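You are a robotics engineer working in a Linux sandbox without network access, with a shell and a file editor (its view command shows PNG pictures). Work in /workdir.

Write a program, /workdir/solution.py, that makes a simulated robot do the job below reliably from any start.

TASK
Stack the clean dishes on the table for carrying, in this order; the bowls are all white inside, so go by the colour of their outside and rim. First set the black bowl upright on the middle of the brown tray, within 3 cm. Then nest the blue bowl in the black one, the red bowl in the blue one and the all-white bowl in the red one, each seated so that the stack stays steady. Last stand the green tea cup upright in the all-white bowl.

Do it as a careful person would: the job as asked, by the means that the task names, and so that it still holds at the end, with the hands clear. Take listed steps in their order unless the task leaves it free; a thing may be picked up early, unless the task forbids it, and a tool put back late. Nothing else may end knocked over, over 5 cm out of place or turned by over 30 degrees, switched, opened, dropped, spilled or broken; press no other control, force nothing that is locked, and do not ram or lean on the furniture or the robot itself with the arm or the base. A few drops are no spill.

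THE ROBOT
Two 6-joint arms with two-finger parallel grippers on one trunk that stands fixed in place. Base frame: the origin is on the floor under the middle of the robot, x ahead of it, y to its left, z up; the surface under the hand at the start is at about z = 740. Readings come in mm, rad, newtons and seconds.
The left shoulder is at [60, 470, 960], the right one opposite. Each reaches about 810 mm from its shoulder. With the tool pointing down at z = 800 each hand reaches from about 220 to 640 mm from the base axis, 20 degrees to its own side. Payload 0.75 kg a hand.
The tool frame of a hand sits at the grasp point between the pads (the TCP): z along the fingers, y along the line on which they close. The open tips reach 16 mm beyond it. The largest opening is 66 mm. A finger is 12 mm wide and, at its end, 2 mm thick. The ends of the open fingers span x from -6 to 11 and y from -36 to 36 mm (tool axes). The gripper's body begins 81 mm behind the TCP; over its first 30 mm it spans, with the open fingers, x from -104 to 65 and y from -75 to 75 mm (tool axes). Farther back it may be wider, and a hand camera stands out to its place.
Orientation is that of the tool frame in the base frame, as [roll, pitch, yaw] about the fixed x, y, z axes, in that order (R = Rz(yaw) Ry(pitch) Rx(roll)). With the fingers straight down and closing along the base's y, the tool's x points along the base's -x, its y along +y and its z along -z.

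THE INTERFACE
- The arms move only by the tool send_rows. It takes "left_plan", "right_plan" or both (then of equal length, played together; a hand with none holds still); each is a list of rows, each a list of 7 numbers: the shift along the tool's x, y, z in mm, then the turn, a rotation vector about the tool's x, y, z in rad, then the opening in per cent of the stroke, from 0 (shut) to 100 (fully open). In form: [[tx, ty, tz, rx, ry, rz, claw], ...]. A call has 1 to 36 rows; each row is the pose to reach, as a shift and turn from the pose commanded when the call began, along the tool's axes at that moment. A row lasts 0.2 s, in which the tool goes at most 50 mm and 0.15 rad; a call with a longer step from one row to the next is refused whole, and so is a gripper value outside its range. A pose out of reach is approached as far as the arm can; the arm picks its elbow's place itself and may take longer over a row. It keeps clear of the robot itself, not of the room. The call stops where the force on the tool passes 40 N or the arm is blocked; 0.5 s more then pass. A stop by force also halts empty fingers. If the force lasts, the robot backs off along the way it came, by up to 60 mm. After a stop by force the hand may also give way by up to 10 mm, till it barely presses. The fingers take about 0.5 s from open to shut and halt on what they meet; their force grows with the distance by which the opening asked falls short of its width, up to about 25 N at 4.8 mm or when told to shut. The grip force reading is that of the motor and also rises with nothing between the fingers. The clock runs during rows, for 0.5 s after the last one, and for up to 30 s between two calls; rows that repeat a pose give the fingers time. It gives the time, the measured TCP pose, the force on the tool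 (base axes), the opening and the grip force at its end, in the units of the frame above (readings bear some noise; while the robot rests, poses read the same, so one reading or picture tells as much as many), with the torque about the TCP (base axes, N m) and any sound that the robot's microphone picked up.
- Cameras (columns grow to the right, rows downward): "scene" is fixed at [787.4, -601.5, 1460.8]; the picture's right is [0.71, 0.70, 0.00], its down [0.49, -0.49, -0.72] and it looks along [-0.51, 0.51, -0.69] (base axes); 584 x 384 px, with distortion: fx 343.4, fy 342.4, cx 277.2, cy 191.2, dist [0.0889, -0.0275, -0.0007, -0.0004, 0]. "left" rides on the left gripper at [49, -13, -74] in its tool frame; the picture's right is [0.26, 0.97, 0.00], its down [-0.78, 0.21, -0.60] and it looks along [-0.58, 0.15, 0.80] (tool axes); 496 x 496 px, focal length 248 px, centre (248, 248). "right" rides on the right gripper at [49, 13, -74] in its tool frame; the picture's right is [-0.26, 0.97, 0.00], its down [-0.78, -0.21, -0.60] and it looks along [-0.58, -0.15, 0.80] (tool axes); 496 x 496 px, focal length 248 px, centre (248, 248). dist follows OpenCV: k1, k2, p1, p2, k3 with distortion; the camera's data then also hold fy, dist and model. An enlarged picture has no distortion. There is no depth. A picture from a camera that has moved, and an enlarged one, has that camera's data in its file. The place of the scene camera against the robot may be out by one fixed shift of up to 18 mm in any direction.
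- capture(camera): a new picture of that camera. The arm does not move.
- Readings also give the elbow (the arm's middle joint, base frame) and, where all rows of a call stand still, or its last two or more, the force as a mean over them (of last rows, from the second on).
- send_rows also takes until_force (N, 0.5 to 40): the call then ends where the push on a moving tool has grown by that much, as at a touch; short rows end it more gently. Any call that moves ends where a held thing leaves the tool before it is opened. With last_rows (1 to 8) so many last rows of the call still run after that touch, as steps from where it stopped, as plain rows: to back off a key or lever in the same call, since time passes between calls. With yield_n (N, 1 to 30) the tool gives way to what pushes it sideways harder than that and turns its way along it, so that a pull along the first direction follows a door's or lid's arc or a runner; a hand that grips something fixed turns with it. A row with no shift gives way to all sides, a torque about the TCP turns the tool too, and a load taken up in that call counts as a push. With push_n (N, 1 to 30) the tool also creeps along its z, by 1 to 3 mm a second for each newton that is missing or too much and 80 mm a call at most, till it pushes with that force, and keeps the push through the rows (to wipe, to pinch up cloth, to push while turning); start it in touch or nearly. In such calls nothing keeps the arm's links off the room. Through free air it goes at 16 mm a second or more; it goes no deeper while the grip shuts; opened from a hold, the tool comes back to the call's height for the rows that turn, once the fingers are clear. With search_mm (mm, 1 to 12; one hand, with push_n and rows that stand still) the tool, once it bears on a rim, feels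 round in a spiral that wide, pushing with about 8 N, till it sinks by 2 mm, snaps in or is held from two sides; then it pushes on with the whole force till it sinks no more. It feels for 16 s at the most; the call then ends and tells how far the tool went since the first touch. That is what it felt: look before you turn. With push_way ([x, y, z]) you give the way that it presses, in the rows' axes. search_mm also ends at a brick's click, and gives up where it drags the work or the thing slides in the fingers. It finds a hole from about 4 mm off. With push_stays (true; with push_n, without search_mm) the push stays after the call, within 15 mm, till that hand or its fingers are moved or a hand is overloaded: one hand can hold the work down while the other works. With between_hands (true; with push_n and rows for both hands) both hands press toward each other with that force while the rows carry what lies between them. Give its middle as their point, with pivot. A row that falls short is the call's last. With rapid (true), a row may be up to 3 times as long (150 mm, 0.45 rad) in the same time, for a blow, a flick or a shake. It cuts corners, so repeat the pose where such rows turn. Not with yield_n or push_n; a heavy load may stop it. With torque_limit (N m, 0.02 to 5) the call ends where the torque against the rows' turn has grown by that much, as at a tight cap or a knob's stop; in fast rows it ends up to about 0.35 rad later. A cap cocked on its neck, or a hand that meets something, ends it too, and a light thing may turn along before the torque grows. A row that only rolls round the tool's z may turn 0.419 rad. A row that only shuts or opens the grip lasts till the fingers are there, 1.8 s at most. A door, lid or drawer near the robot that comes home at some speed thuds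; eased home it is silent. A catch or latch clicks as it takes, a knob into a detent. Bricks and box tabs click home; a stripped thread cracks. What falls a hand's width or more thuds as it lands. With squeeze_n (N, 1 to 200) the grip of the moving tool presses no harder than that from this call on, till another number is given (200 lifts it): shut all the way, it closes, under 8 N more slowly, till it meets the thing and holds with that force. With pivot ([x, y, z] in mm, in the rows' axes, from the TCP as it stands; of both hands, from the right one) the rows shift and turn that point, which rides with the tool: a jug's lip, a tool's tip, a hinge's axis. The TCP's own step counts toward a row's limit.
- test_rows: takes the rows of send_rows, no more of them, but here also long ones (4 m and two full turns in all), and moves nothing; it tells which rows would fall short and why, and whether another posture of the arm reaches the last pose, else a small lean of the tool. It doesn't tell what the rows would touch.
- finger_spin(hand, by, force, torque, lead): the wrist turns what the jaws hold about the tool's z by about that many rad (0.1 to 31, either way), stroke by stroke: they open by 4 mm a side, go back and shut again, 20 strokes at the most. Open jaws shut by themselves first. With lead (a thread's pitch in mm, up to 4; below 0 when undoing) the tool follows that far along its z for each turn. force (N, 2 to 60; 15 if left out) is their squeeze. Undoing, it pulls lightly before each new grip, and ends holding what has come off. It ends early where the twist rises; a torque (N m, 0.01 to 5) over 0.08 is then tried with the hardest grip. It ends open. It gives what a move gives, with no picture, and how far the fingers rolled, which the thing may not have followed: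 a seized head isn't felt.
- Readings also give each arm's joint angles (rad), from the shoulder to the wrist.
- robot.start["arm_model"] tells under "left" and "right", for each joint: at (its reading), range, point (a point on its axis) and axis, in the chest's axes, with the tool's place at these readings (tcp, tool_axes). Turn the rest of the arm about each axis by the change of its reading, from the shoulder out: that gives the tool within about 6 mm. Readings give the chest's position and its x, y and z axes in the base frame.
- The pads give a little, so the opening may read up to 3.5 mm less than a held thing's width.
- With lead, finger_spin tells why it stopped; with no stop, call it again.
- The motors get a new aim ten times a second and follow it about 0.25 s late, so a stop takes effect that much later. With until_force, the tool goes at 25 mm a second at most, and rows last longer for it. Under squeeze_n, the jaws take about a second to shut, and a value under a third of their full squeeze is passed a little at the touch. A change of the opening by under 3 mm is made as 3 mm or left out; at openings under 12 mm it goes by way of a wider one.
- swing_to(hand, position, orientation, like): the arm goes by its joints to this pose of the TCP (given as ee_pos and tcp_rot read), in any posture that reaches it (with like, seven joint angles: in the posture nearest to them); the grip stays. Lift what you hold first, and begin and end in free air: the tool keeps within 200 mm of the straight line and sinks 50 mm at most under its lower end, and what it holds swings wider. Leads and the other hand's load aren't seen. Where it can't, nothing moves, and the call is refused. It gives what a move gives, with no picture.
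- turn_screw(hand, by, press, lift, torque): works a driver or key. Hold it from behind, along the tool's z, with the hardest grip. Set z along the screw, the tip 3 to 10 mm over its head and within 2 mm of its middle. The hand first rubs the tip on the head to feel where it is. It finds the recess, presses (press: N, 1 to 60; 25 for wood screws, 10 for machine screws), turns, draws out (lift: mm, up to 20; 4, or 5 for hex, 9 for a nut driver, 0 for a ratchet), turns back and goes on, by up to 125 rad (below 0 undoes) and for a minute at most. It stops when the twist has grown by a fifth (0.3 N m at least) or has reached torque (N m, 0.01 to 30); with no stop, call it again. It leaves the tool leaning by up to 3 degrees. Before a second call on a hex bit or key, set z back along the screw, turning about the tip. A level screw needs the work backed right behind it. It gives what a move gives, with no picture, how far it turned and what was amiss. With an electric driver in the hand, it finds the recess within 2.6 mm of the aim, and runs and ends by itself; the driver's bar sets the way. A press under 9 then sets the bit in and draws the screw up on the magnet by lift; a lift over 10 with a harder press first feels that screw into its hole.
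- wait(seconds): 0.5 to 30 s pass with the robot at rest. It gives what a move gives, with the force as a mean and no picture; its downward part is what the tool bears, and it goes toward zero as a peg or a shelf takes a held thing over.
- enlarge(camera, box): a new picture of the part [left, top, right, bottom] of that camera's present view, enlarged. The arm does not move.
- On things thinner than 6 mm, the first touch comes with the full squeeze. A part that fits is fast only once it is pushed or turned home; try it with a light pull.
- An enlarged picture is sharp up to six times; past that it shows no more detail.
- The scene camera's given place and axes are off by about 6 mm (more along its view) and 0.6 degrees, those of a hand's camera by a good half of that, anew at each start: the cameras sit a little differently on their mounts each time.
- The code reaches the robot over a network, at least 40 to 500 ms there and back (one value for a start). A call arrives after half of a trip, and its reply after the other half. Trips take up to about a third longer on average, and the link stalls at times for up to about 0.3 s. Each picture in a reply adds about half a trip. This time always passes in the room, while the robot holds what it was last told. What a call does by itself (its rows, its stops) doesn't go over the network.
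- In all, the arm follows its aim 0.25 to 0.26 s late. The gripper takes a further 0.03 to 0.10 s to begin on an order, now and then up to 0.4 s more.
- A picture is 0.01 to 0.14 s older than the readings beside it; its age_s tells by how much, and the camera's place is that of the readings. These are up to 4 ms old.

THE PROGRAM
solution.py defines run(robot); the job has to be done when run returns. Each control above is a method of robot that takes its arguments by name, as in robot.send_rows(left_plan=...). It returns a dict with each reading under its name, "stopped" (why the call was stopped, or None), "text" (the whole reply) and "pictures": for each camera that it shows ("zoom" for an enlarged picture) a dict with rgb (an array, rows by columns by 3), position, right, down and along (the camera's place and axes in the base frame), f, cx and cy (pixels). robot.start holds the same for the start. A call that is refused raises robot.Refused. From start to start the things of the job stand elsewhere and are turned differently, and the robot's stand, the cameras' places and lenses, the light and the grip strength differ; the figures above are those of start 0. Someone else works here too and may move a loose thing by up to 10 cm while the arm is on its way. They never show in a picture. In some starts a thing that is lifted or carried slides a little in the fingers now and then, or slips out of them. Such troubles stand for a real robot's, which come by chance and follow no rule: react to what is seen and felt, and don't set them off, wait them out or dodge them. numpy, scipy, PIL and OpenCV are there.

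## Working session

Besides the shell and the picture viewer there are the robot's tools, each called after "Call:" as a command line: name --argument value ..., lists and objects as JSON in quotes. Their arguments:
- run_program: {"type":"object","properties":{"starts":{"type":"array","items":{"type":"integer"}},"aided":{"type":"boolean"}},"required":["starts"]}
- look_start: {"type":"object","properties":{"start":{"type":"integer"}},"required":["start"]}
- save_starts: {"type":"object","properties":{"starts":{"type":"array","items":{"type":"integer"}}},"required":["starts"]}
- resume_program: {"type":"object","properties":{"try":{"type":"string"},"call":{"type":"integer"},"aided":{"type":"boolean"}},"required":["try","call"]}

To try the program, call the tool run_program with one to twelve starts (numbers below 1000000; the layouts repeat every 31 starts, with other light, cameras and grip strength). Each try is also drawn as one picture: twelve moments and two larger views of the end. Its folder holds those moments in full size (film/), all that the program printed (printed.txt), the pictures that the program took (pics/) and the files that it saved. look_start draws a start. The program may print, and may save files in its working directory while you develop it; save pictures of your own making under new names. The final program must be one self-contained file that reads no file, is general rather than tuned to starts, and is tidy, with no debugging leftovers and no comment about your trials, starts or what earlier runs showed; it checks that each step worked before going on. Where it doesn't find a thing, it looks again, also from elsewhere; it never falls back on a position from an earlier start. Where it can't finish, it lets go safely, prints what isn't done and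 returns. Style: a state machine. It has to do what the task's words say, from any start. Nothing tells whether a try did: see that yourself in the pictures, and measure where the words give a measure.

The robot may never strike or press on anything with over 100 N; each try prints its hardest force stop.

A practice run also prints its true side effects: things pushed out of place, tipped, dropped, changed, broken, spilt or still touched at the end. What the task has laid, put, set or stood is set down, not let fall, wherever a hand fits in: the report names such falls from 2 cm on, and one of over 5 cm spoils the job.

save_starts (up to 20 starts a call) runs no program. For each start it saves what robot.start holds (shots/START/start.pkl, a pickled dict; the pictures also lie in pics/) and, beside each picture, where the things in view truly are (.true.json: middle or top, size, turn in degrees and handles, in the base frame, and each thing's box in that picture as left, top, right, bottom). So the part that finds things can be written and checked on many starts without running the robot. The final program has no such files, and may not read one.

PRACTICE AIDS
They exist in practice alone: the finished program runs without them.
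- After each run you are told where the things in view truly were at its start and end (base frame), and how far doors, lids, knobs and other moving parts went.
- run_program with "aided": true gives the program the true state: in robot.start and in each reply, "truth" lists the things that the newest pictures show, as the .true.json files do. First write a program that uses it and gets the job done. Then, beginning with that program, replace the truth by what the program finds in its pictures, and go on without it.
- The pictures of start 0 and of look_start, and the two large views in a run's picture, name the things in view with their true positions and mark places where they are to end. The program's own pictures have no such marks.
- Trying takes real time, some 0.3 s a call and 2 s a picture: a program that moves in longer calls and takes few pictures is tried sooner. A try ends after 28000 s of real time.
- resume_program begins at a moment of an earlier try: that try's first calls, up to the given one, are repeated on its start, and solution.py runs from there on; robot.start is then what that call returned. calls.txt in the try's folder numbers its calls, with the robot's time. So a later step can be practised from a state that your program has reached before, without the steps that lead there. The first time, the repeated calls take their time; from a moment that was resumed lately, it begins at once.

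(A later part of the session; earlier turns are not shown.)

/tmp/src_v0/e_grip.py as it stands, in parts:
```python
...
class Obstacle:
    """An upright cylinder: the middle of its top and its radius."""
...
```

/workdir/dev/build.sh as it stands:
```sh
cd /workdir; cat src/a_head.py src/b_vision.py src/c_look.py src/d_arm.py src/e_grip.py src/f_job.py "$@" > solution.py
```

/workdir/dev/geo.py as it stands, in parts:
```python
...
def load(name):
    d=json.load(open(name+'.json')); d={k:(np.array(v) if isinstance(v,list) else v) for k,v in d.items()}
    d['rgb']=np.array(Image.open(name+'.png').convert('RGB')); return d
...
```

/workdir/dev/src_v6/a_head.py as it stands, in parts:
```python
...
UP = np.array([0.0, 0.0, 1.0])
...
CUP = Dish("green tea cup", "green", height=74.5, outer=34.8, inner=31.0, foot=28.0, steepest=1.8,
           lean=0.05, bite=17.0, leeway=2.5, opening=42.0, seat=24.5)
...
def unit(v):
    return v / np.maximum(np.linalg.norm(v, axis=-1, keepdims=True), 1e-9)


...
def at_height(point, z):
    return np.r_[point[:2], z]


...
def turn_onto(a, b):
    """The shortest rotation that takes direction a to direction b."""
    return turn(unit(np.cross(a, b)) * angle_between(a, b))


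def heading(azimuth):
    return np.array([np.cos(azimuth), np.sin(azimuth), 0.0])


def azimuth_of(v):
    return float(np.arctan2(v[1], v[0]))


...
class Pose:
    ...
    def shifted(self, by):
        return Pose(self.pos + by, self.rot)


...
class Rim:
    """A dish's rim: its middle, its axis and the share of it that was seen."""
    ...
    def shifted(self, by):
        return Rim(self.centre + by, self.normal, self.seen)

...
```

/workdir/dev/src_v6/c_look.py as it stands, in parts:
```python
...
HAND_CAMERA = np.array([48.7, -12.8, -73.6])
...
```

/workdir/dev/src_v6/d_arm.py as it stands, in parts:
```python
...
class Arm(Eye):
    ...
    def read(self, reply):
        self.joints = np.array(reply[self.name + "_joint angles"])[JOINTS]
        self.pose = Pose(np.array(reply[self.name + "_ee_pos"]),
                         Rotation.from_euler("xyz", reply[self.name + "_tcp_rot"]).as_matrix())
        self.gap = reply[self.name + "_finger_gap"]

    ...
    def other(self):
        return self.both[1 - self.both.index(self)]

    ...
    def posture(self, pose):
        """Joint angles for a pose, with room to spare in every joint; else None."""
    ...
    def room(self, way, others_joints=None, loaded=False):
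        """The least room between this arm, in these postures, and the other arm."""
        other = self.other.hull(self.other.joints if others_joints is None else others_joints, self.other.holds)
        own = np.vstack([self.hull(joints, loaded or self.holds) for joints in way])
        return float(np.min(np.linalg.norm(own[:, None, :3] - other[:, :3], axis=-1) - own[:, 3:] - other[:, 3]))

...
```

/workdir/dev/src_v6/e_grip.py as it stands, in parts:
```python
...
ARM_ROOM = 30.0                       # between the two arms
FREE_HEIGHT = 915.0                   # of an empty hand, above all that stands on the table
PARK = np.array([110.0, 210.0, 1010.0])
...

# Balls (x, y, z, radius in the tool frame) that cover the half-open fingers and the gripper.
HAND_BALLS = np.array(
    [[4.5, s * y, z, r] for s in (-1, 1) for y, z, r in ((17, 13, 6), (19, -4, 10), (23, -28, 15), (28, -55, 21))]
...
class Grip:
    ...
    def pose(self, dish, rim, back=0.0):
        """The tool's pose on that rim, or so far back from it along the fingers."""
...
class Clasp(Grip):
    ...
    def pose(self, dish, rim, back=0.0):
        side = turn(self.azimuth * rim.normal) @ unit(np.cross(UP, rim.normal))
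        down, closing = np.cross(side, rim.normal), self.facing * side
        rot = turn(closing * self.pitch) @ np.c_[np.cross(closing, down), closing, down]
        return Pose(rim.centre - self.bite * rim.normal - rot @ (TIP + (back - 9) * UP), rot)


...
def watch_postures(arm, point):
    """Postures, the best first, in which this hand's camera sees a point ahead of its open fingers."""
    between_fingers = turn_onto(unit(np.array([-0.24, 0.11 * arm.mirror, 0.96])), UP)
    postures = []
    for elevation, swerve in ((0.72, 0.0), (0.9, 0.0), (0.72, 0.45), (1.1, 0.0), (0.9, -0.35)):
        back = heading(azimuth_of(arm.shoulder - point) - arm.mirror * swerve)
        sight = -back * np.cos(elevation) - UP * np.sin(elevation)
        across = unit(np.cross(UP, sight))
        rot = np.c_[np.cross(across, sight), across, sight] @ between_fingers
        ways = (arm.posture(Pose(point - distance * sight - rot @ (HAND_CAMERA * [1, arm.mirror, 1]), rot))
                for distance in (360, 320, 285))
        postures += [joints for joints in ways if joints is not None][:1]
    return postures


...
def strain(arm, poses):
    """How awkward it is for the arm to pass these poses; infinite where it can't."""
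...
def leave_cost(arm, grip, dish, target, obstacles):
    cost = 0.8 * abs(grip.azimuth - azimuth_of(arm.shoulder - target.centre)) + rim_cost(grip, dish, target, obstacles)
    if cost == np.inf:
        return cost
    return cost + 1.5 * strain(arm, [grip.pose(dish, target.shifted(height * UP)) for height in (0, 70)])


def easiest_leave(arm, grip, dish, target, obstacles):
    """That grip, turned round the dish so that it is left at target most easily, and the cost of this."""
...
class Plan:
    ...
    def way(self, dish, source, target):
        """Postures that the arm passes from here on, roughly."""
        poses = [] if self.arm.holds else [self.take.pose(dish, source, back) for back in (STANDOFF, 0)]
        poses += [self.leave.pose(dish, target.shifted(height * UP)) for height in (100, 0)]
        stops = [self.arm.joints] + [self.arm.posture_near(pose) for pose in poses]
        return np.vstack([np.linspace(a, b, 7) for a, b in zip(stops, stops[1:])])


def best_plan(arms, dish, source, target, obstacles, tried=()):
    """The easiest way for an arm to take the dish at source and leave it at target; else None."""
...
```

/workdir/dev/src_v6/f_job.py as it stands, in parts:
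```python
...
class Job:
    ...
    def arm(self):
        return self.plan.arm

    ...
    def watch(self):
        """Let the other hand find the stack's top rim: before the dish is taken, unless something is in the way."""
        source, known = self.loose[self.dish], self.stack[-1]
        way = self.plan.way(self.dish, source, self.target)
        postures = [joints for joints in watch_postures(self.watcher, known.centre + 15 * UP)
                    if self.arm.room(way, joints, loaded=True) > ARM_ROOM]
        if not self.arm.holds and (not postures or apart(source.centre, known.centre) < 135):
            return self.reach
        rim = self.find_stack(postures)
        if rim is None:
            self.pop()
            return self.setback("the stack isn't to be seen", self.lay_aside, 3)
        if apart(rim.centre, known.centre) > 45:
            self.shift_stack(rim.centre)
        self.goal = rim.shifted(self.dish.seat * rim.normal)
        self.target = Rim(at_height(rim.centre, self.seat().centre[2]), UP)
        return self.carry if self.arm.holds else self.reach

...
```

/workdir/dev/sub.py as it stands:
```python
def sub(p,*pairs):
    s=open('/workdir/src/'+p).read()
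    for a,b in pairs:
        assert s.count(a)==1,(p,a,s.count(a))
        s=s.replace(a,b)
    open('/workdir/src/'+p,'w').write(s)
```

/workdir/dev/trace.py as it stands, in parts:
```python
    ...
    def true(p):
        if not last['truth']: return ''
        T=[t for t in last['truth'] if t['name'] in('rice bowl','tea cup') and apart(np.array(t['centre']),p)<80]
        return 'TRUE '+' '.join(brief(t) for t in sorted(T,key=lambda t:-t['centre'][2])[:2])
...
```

```bash
cd /workdir && cat > /tmp/e6.py <<'EOF'
exec(open('dev/sub.py').read())
sub('e_grip.py',("""    if cost == np.inf:
        return cost
    return cost + 1.5 * strain(arm, [grip.pose(dish, target.shifted(height * UP)) for height in (0, 70)])
""","""    if cost == np.inf:
        return cost
    poses = [grip.pose(dish, target.shifted(height * UP)) for height in (0, 70)]
    lean_to_watcher = -poses[0].rot[:, 2] @ heading(azimuth_of(arm.other.shoulder - target.centre))
    return cost + 4 * max(lean_to_watcher, 0) + 1.5 * strain(arm, poses)
"""))
EOF
python /tmp/e6.py; cd dev; cat > t52.py <<'EOF'
exec(open('t51.py').read().split('def one')[0])
G=list(product((.6,.72,.9,1.1),(-.35,0,.25,.45),(360,410,460)))
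def wp(arm,point,elevation,swerve,distance):
    bf = turn_onto(unit(np.array([-0.24, 0.11 * arm.mirror, 0.96])), UP)
    back = heading(azimuth_of(arm.shoulder - point) - arm.mirror * swerve); sight = -back * np.cos(elevation) - UP * np.sin(elevation)
    across = unit(np.cross(UP, sight)); rot = np.c_[np.cross(across, sight), across, sight] @ bf
    return arm.posture(Pose(point - distance * sight - rot @ (HAND_CAMERA * [1, arm.mirror, 1]), rot))
def one(k):
    s,rep=k%20,k//20; rng=np.random.default_rng(k)
    T=json.load(open(f'/workdir/shots/{s}/pics/000_scene.true.json'))['things']; tr=[t for t in T if 'tray' in t['name']][0]; T.remove(tr)
    c=np.array(tr['centre']); cup=np.array(T[4]['centre'])+37*UP+rep*np.r_[rng.normal(size=2)*25,0]
    seat=Rim(at_height(c,885.),UP); ob=[Obstacle(at_height(c,860.),58)]+[Obstacle(np.r_[t['centre'][:2],862.],45) for t in T if 'can' in t['name']]
    src=Rim(cup,UP); p=best_plan(arms,CUP,src,seat,ob); way=p.way(CUP,src,seat)
    rooms=[round(p.arm.room(way,j,loaded=True)) for j in watch_postures(p.arm.other,seat.centre-10*UP)]
    J=[wp(p.arm.other,seat.centre-10*UP,*g) for g in G]
    return s,p.arm.name[0],'p%.2f f%d c%.1f'%(p.take.pitch,p.take.facing,p.cost),rooms,np.array([-99 if j is None else p.arm.room(way,j,loaded=True) for j in J])
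with Pool(2) as P: O=P.map(one,range(40))
for o in O:
    if max(o[3])<60 or o[0] in(8,17): k=np.argsort(-o[4])[:3]; print(*o[:4],[(G[i],round(o[4][i])) for i in k])
A=np.array([o[4] for o in O]); k=np.argsort(-(A>50).sum(0))[:6]; print([(G[i],int((A[:,i]>50).sum())) for i in k])
EOF
python t52.py
```

```text
1 r p0.00 f-1 c0.5 [30, -18, 41, -41] [((0.6, 0.45, 460), 137), ((0.6, 0.25, 460), 130), ((0.6, 0, 460), 116)]
8 l p0.45 f-1 c3.0 [31, -11, 29, -43] [((0.6, 0.45, 460), 127), ((0.6, 0.25, 460), 127), ((0.6, 0, 460), 112)]
16 r p-0.30 f-1 c1.4 [52, 6, 47, -58, -3] [((0.6, 0.25, 460), 154), ((0.6, 0, 460), 152), ((0.6, 0.45, 460), 147)]
17 l p0.45 f-1 c2.1 [111, 95, 108, 57, 81] [((0.6, 0, 460), 218), ((0.6, 0.25, 460), 215), ((0.6, 0.45, 460), 214)]
1 r p-0.30 f-1 c1.4 [39, -5, 46, -35] [((0.6, 0.45, 460), 145), ((0.6, 0.25, 460), 141), ((0.6, 0, 460), 126)]
6 l p-0.30 f1 c1.5 [42, -4, 37, -82, -9] [((0.6, 0.25, 460), 147), ((0.6, 0, 460), 141), ((0.6, 0.45, 460), 139)]
8 l p0.45 f-1 c2.0 [36, -6, 43, -30] [((0.6, 0.45, 460), 141), ((0.6, 0.25, 460), 137), ((0.72, 0.45, 460), 124)]
16 r p0.00 f-1 c0.7 [32, -15, 27, -70, -19] [((0.6, 0.25, 460), 133), ((0.6, 0.45, 460), 129), ((0.6, 0, 460), 128)]
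17 l p0.60 f-1 c2.7 [108, 100, 105, 65, 82] [((0.6, 0, 460), 214), ((0.6, 0.25, 460), 212), ((0.6, 0.45, 460), 211)]
[((0.6, -0.35, 460), 40), ((0.6, 0.25, 410), 40), ((0.6, 0, 460), 40), ((0.6, 0, 410), 40), ((0.6, 0.45, 410), 40), ((0.6, 0.45, 460), 40)]
```

```bash
cd /workdir && cat > /tmp/e7.py <<'EOF'
exec(open('dev/sub.py').read())
sub('e_grip.py',
("""    for elevation, swerve in ((0.72, 0.0), (0.9, 0.0), (0.72, 0.45), (1.1, 0.0), (0.9, -0.35)):
""","""    for elevation, swerve, farthest in WATCH_VIEWS:
"""),
("for distance in (360, 320, 285))","for distance in (farthest, farthest - 40, farthest - 75))"),
("""FREE_HEIGHT = 915.0 ""","""WATCH_ROOM = 45.0                     # between the working arm and the watching one
FREE_HEIGHT = 915.0 """),
("""
# Balls (x, y, z, radius in the tool frame) that cover the half-open""","""
# From where a hand watches the stack: elevation, swerve from its own shoulder's side, and distance.
WATCH_VIEWS = ((0.72, 0.0, 360), (0.9, 0.0, 360), (0.72, 0.0, 420), (0.72, 0.45, 360), (1.1, 0.0, 360),
               (0.9, -0.35, 360), (0.65, 0.3, 440))

# Balls (x, y, z, radius in the tool frame) that cover the half-open"""))
sub('f_job.py',("if self.arm.room(way, joints, loaded=True) > ARM_ROOM]","if self.arm.room(way, joints, loaded=True) > WATCH_ROOM]"))
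EOF
python /tmp/e7.py; sh dev/build.sh && python dev/lint.py; cd dev; python t51.py | awk '{print $1,$2,$3,$4,$5,$8,$9,$10,$11,$12,$13,$14}' | grep "^\(1\|6\|8\|16\) "; cd ..; rm -rf dev/src_v7; cp -r src dev/src_v7; sh dev/build.sh dev/trace.py
```

```text
once ['__matmul__']
body_edges {'dish'}
view {'picture'}
pose {'dish'}
1800
6 l p-0.30 f1 c1.4 [69, 24, 106, 71, -63, 4, 142]
8 l p0.45 f-1 c3.0 [31, -11, 60, 29, -43, 105] 
16 r p-0.30 f-1 c1.4 [52, 6, 91, 47, -58, -3, 126]
1 r p-0.30 f-1 c1.4 [39, -5, 69, 46, -35, 114] 
6 l p-0.30 f1 c1.5 [42, -4, 80, 37, -82, -9, 117]
8 l p0.45 f-1 c2.0 [36, -6, 72, 43, -30, 117] 
```

Call:
run_program --starts '[218,225,233,227,228,229,230,231,232,234,235,236]' --aided true

```text
start 218: the program ran to its end; ended at 523 s after 294 calls; force stops 0; side effects: none; picture: runs/039_start218/film.png
truly, at the start (base frame, mm): rice bowl middle [244.0, 105.0, 771.0], turned -162.0 degrees; guest room tray middle [350.0, -142.0, 750.0], turned -90.0 degrees; rice bowl middle [320.0, -395.0, 771.0], turned 14.0 degrees; rice bowl middle [384.0, 106.0, 771.0], turned 142.0 degrees; rice bowl middle [559.0, -391.0, 771.0], turned 54.0 degrees; tea cup middle [607.0, -228.0, 778.0], turned -8.0 degrees; drink can middle [670.0, 100.0, 801.0], turned -60.0 degrees
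truly, at the end (base frame, mm): rice bowl middle [363.0, -135.0, 775.0], turned -175.0 degrees; guest room tray middle [351.0, -140.0, 750.0], turned -90.0 degrees; rice bowl middle [363.0, -134.0, 796.0], turned 135.0 degrees; rice bowl middle [363.0, -135.0, 809.0], turned 135.0 degrees; rice bowl middle [363.0, -135.0, 823.0], turned 135.0 degrees; tea cup middle [363.0, -133.0, 841.0], turned -16.0 degrees
setback @191 green: a move was stopped (stopped in row 12 (right hand): the held thing left the tool; the commanded pose is now the measured one)
setback @208 green: the green tea cup can't go straight to its place
Done: the four bowls are nested on the tray and the cup stands in the top one.

start 225: the program ran to its end; ended at 426 s after 248 calls; force stops 0; side effects: none; picture: runs/039_start225/film.png
truly, at the start (base frame, mm): rice bowl middle [303.0, 398.0, 771.0], turned -83.0 degrees; guest room tray middle [359.0, 174.0, 750.0], turned 8.0 degrees; rice bowl middle [329.0, -124.0, 771.0], turned -2.0 degrees; rice bowl middle [533.0, 402.0, 771.0], turned -166.0 degrees; rice bowl middle [597.0, -151.0, 771.0], turned 80.0 degrees; tea cup middle [677.0, 191.0, 778.0], turned 126.0 degrees; drink can middle [670.0, 350.0, 801.0], turned -60.0 degrees
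truly, at the end (base frame, mm): rice bowl middle [370.0, 174.0, 775.0], turned -104.0 degrees; guest room tray middle [359.0, 173.0, 750.0], turned 8.0 degrees; rice bowl middle [370.0, 174.0, 796.0], turned 17.0 degrees; rice bowl middle [370.0, 174.0, 809.0], turned 89.0 degrees; rice bowl middle [370.0, 174.0, 823.0], turned 89.0 degrees; tea cup middle [371.0, 173.0, 841.0], turned 55.0 degrees
setback @13 black: the fingers don't get round the black bowl's rim
setback @177 white: the all-white bowl doesn't come in line
Done: the four bowls are nested on the tray and the cup stands in the top one.

start 233: the program ran to its end; ended at 318 s after 202 calls; force stops 0; side effects: none; picture: runs/039_start233/film.png
truly, at the start (base frame, mm): rice bowl middle [310.0, 156.0, 771.0], turned -4.0 degrees; guest room tray middle [305.0, -100.0, 750.0], turned -90.0 degrees; rice bowl middle [304.0, -345.0, 771.0], turned -95.0 degrees; rice bowl middle [548.0, 110.0, 771.0], turned 41.0 degrees; rice bowl middle [557.0, -337.0, 771.0], turned -140.0 degrees; tea cup middle [543.0, -71.0, 778.0], turned -105.0 degrees; drink can middle [720.0, 100.0, 801.0], turned -60.0 degrees
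truly, at the end (base frame, mm): rice bowl middle [311.0, -96.0, 775.0], turned -119.0 degrees; guest room tray middle [306.0, -98.0, 750.0], turned -90.0 degrees; rice bowl middle [311.0, -96.0, 788.0], turned 25.0 degrees; rice bowl middle [311.0, -96.0, 807.0], turned 18.0 degrees; rice bowl middle [311.0, -96.0, 828.0], turned -71.0 degrees; tea cup middle [311.0, -94.0, 846.0], turned -34.0 degrees
Done: the four bowls are nested on the tray and the cup stands in the top one.

start 227: the program ran to its end; ended at 302 s after 211 calls; force stops 0; side effects: none; picture: runs/039_start227/film.png
truly, at the start (base frame, mm): rice bowl middle [298.0, 211.0, 771.0], turned -91.0 degrees; guest room tray middle [380.0, -72.0, 750.0], turned -2.0 degrees; rice bowl middle [399.0, -323.0, 771.0], turned -168.0 degrees; rice bowl middle [550.0, 196.0, 771.0], turned 132.0 degrees; rice bowl middle [627.0, -250.0, 771.0], turned 179.0 degrees; tea cup middle [628.0, -84.0, 778.0], turned 178.0 degrees
truly, at the end (base frame, mm): rice bowl middle [389.0, -72.0, 775.0], turned -47.0 degrees; guest room tray middle [380.0, -72.0, 750.0], turned -1.0 degrees; rice bowl middle [389.0, -72.0, 788.0], turned -83.0 degrees; rice bowl middle [389.0, -72.0, 801.0], turned 61.0 degrees; rice bowl middle [389.0, -72.0, 815.0], turned -155.0 degrees; tea cup middle [390.0, -73.0, 833.0], turned -103.0 degrees
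Done: the four bowls are nested on the tray and the cup stands in the top one.

start 228: the program ran to its end; ended at 271 s after 198 calls; force stops 0; side effects: none; picture: runs/039_start228/film.png
truly, at the start (base frame, mm): rice bowl middle [309.0, 161.0, 771.0], turned -165.0 degrees; guest room tray middle [287.0, -72.0, 750.0], turned 89.0 degrees; rice bowl middle [295.0, -379.0, 771.0], turned 108.0 degrees; rice bowl middle [504.0, 96.0, 771.0], turned 33.0 degrees; rice bowl middle [500.0, -401.0, 771.0], turned -174.0 degrees; tea cup middle [508.0, -204.0, 778.0], turned -127.0 degrees
truly, at the end (base frame, mm): rice bowl middle [285.0, -75.0, 775.0], turned 88.0 degrees; guest room tray middle [287.0, -72.0, 750.0], turned 89.0 degrees; rice bowl middle [285.0, -75.0, 788.0], turned -92.0 degrees; rice bowl middle [285.0, -75.0, 801.0], turned 16.0 degrees; rice bowl middle [285.0, -75.0, 822.0], turned -68.0 degrees; tea cup middle [284.0, -74.0, 840.0], turned -100.0 degrees
Done: the four bowls are nested on the tray and the cup stands in the top one.

start 229: the program ran to its end; ended at 321 s after 201 calls; force stops 0; side effects: none; picture: runs/039_start229/film.png
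truly, at the start (base frame, mm): rice bowl middle [300.0, 219.0, 771.0], turned 77.0 degrees; guest room tray middle [314.0, -38.0, 750.0], turned -82.0 degrees; rice bowl middle [313.0, -323.0, 771.0], turned 26.0 degrees; rice bowl middle [541.0, 119.0, 771.0], turned -172.0 degrees; rice bowl middle [571.0, -281.0, 771.0], turned 90.0 degrees; tea cup middle [590.0, -154.0, 778.0], turned 71.0 degrees; desk bell middle [726.0, -310.0, 771.0], turned -90.0 degrees; drink can middle [720.0, 150.0, 801.0], turned -60.0 degrees
truly, at the end (base frame, mm): rice bowl middle [318.0, -40.0, 775.0], turned 111.0 degrees; guest room tray middle [314.0, -38.0, 750.0], turned -82.0 degrees; rice bowl middle [318.0, -40.0, 788.0], turned 147.0 degrees; rice bowl middle [318.0, -40.0, 809.0], turned 160.0 degrees; rice bowl middle [318.0, -40.0, 823.0], turned 160.0 degrees; tea cup middle [318.0, -38.0, 841.0], turned 160.0 degrees
Done: the four bowls are nested on the tray and the cup stands in the top one.

start 230: the program ran to its end; ended at 288 s after 204 calls; force stops 0; side effects: none; picture: runs/039_start230/film.png
truly, at the start (base frame, mm): rice bowl middle [285.0, 187.0, 771.0], turned -166.0 degrees; guest room tray middle [303.0, -50.0, 750.0], turned -90.0 degrees; rice bowl middle [322.0, -330.0, 771.0], turned -178.0 degrees; rice bowl middle [494.0, 163.0, 771.0], turned -177.0 degrees; rice bowl middle [498.0, -252.0, 771.0], turned 179.0 degrees; tea cup middle [539.0, 45.0, 778.0], turned -168.0 degrees
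truly, at the end (base frame, mm): rice bowl middle [299.0, -51.0, 775.0], turned -117.0 degrees; guest room tray middle [303.0, -50.0, 750.0], turned -90.0 degrees; rice bowl middle [299.0, -51.0, 796.0], turned -66.0 degrees; rice bowl middle [299.0, -51.0, 811.0], turned 114.0 degrees; rice bowl middle [299.0, -51.0, 824.0], turned -102.0 degrees; tea cup middle [297.0, -52.0, 842.0], turned 99.0 degrees
Done: the four bowls are nested on the tray and the cup stands in the top one.

start 231: the program ran to its end; ended at 409 s after 261 calls; force stops 0; side effects: none; picture: runs/039_start231/film.png
truly, at the start (base frame, mm): rice bowl middle [373.0, 331.0, 771.0], turned 6.0 degrees; guest room tray middle [320.0, 100.0, 750.0], turned -90.0 degrees; rice bowl middle [299.0, -197.0, 771.0], turned 1.0 degrees; rice bowl middle [543.0, 323.0, 771.0], turned 30.0 degrees; rice bowl middle [496.0, -161.0, 771.0], turned -37.0 degrees; tea cup middle [563.0, 48.0, 778.0], turned -94.0 degrees
truly, at the end (base frame, mm): rice bowl middle [321.0, 95.0, 775.0], turned -109.0 degrees; guest room tray middle [320.0, 100.0, 750.0], turned -90.0 degrees; rice bowl middle [321.0, 95.0, 788.0], turned -37.0 degrees; rice bowl middle [321.0, 95.0, 801.0], turned -37.0 degrees; rice bowl middle [321.0, 96.0, 823.0], turned 15.0 degrees; tea cup middle [320.0, 94.0, 841.0], turned -170.0 degrees
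setback @19 black: a move was stopped (stopped in row 12 (left hand): the held thing left the tool; the commanded pose is now the measured one)
setback @127 red: a move was stopped (stopped in row 8 (left hand): the held thing left the tool; the commanded pose is now the measured one)
Done: the four bowls are nested on the tray and the cup stands in the top one.

start 232: the program ran to its end; ended at 314 s after 230 calls; force stops 0; side effects: none; picture: runs/039_start232/film.png
truly, at the start (base frame, mm): rice bowl middle [277.0, 264.0, 771.0], turned -133.0 degrees; guest room tray middle [313.0, 14.0, 750.0], turned -173.0 degrees; rice bowl middle [251.0, -226.0, 771.0], turned 7.0 degrees; rice bowl middle [430.0, 235.0, 771.0], turned -3.0 degrees; rice bowl middle [490.0, -217.0, 771.0], turned -71.0 degrees; tea cup middle [530.0, 62.0, 778.0], turned 11.0 degrees; desk bell middle [748.0, -260.0, 771.0], turned -90.0 degrees
truly, at the end (base frame, mm): rice bowl middle [312.0, 6.0, 775.0], turned 95.0 degrees; guest room tray middle [313.0, 13.0, 750.0], turned -173.0 degrees; rice bowl middle [312.0, 7.0, 796.0], turned -67.0 degrees; rice bowl middle [312.0, 6.0, 818.0], turned -84.0 degrees; rice bowl middle [311.0, 6.0, 832.0], turned 24.0 degrees; tea cup middle [311.0, 5.0, 850.0], turned -71.0 degrees
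setback @176 green: the fingers don't get round the green tea cup's rim
Done: the four bowls are nested on the tray and the cup stands in the top one.

start 234: the program ran to its end; ended at 352 s after 238 calls; force stops 0; side effects: none; picture: runs/039_start234/film.png
truly, at the start (base frame, mm): rice bowl middle [322.0, 329.0, 771.0], turned -40.0 degrees; guest room tray middle [358.0, 36.0, 750.0], turned -4.0 degrees; rice bowl middle [341.0, -188.0, 771.0], turned -140.0 degrees; rice bowl middle [519.0, 309.0, 771.0], turned 38.0 degrees; rice bowl middle [583.0, -187.0, 771.0], turned -15.0 degrees; tea cup middle [626.0, 131.0, 778.0], turned -135.0 degrees
truly, at the end (base frame, mm): rice bowl middle [358.0, 29.0, 775.0], turned -152.0 degrees; guest room tray middle [358.0, 36.0, 750.0], turned -4.0 degrees; rice bowl middle [358.0, 28.0, 792.0], turned -85.0 degrees; rice bowl middle [358.0, 28.0, 814.0], turned -68.0 degrees; rice bowl middle [358.0, 28.0, 827.0], turned 4.0 degrees; tea cup middle [358.0, 28.0, 845.0], turned 145.0 degrees
setback @65 blue: a move was stopped (stopped in row 12 (right hand): the held thing left the tool; the commanded pose is now the measured one)
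Done: the four bowls are nested on the tray and the cup stands in the top one.

start 235: the program ran to its end; ended at 343 s after 203 calls; force stops 0; side effects: none; picture: runs/039_start235/film.png
truly, at the start (base frame, mm): rice bowl middle [264.0, 390.0, 771.0], turned 32.0 degrees; guest room tray middle [323.0, 100.0, 750.0], turned -90.0 degrees; rice bowl middle [276.0, -182.0, 771.0], turned -150.0 degrees; rice bowl middle [480.0, 383.0, 771.0], turned 148.0 degrees; rice bowl middle [522.0, -32.0, 771.0], turned -105.0 degrees; tea cup middle [622.0, 118.0, 778.0], turned 154.0 degrees; drink can middle [720.0, 300.0, 801.0], turned -60.0 degrees; desk bell middle [723.0, -160.0, 771.0], turned -90.0 degrees
truly, at the end (base frame, mm): rice bowl middle [327.0, 93.0, 775.0], turned -138.0 degrees; guest room tray middle [325.0, 97.0, 750.0], turned -90.0 degrees; rice bowl middle [327.0, 93.0, 788.0], turned 150.0 degrees; rice bowl middle [327.0, 93.0, 801.0], turned 42.0 degrees; rice bowl middle [327.0, 92.0, 822.0], turned -77.0 degrees; tea cup middle [327.0, 91.0, 840.0], turned 79.0 degrees
Done: the four bowls are nested on the tray and the cup stands in the top one.

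start 236: the program ran to its end; ended at 341 s after 205 calls; force stops 0; side effects: none; picture: runs/039_start236/film.png
truly, at the start (base frame, mm): rice bowl middle [340.0, 308.0, 771.0], turned -90.0 degrees; guest room tray middle [370.0, 95.0, 750.0], turned 176.0 degrees; rice bowl middle [267.0, -181.0, 771.0], turned 26.0 degrees; rice bowl middle [581.0, 299.0, 771.0], turned 73.0 degrees; rice bowl middle [494.0, -124.0, 771.0], turned 38.0 degrees; tea cup middle [610.0, 48.0, 778.0], turned -76.0 degrees; drink can middle [720.0, 200.0, 801.0], turned -60.0 degrees
truly, at the end (base frame, mm): rice bowl middle [369.0, 91.0, 775.0], turned -165.0 degrees; guest room tray middle [370.0, 95.0, 750.0], turned 176.0 degrees; rice bowl middle [369.0, 91.0, 788.0], turned -21.0 degrees; rice bowl middle [370.0, 91.0, 810.0], turned 66.0 degrees; rice bowl middle [370.0, 90.0, 832.0], turned 83.0 degrees; tea cup middle [368.0, 90.0, 850.0], turned -149.0 degrees
Done: the four bowls are nested on the tray and the cup stands in the top one.
```

```bash
cd /workdir && ls && ls src dev runs | head -120 && wc -l src/* && cat dev/build.sh
```

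```text
dev
pics
runs
shots
solution.py
src
start0
dev:
appr.npy
body.pkl
build.sh
colours.pkl
cs0.pkl
cs1.pkl
exp1.py
fing.py
fric.py
geo.py
h1.py
kin.py
lagrows.npy
lib.py
lint.py
m.png
m0.png
m1.png
m2.png
mishap.py
mishap2.py
mont.py
old_side.py
prof.py
reg.py
reg_A.npy
reg_B.npy
reg_old.npy
res.py
samples.pkl
src_v1
src_v2
src_v3
src_v4
src_v5
src_v6
src_v7
sub.py
t1.py
t10.py
t11.py
t12.py
t13.py
t14.py
t15.py
t16.py
t17.py
t18.py
t19.py
t2.py
t20.py
t21.py
t22.py
t23.py
t24.py
t25.py
t26.py
t27.py
t28.py
t29.py
t3.py
t30.py
t31.py
t32.py
t33.py
t34.py
t35.py
t36.py
t37.py
t38.py
t39.py
t4.py
t40.py
t41.py
t42.py
t43.py
t44.py
t45.py
t46.py
t47.py
t48.py
t49.py
t5.py
t50.py
t51.py
t52.py
t6.py
t7.py
t8.py
t9.py
trace.py
trays.pkl
ts.npy

runs:
002_start7
003_start7
004_start3
004_start7
005_start0
005_start1
005_start12
005_start13
005_start14
005_start15
005_start17
005_start2
005_start4
005_start5
005_start6
005_start8
006_start7
007_start7
008_start7
009_start7
010_start7
011_start0
011_start14
011_start3
  192 src/a_head.py
  321 src/b_vision.py
  215 src/c_look.py
  246 src/d_arm.py
  298 src/e_grip.py
  527 src/f_job.py
 1799 total
cd /workdir; cat src/a_head.py src/b_vision.py src/c_look.py src/d_arm.py src/e_grip.py src/f_job.py "$@" > solution.py
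```

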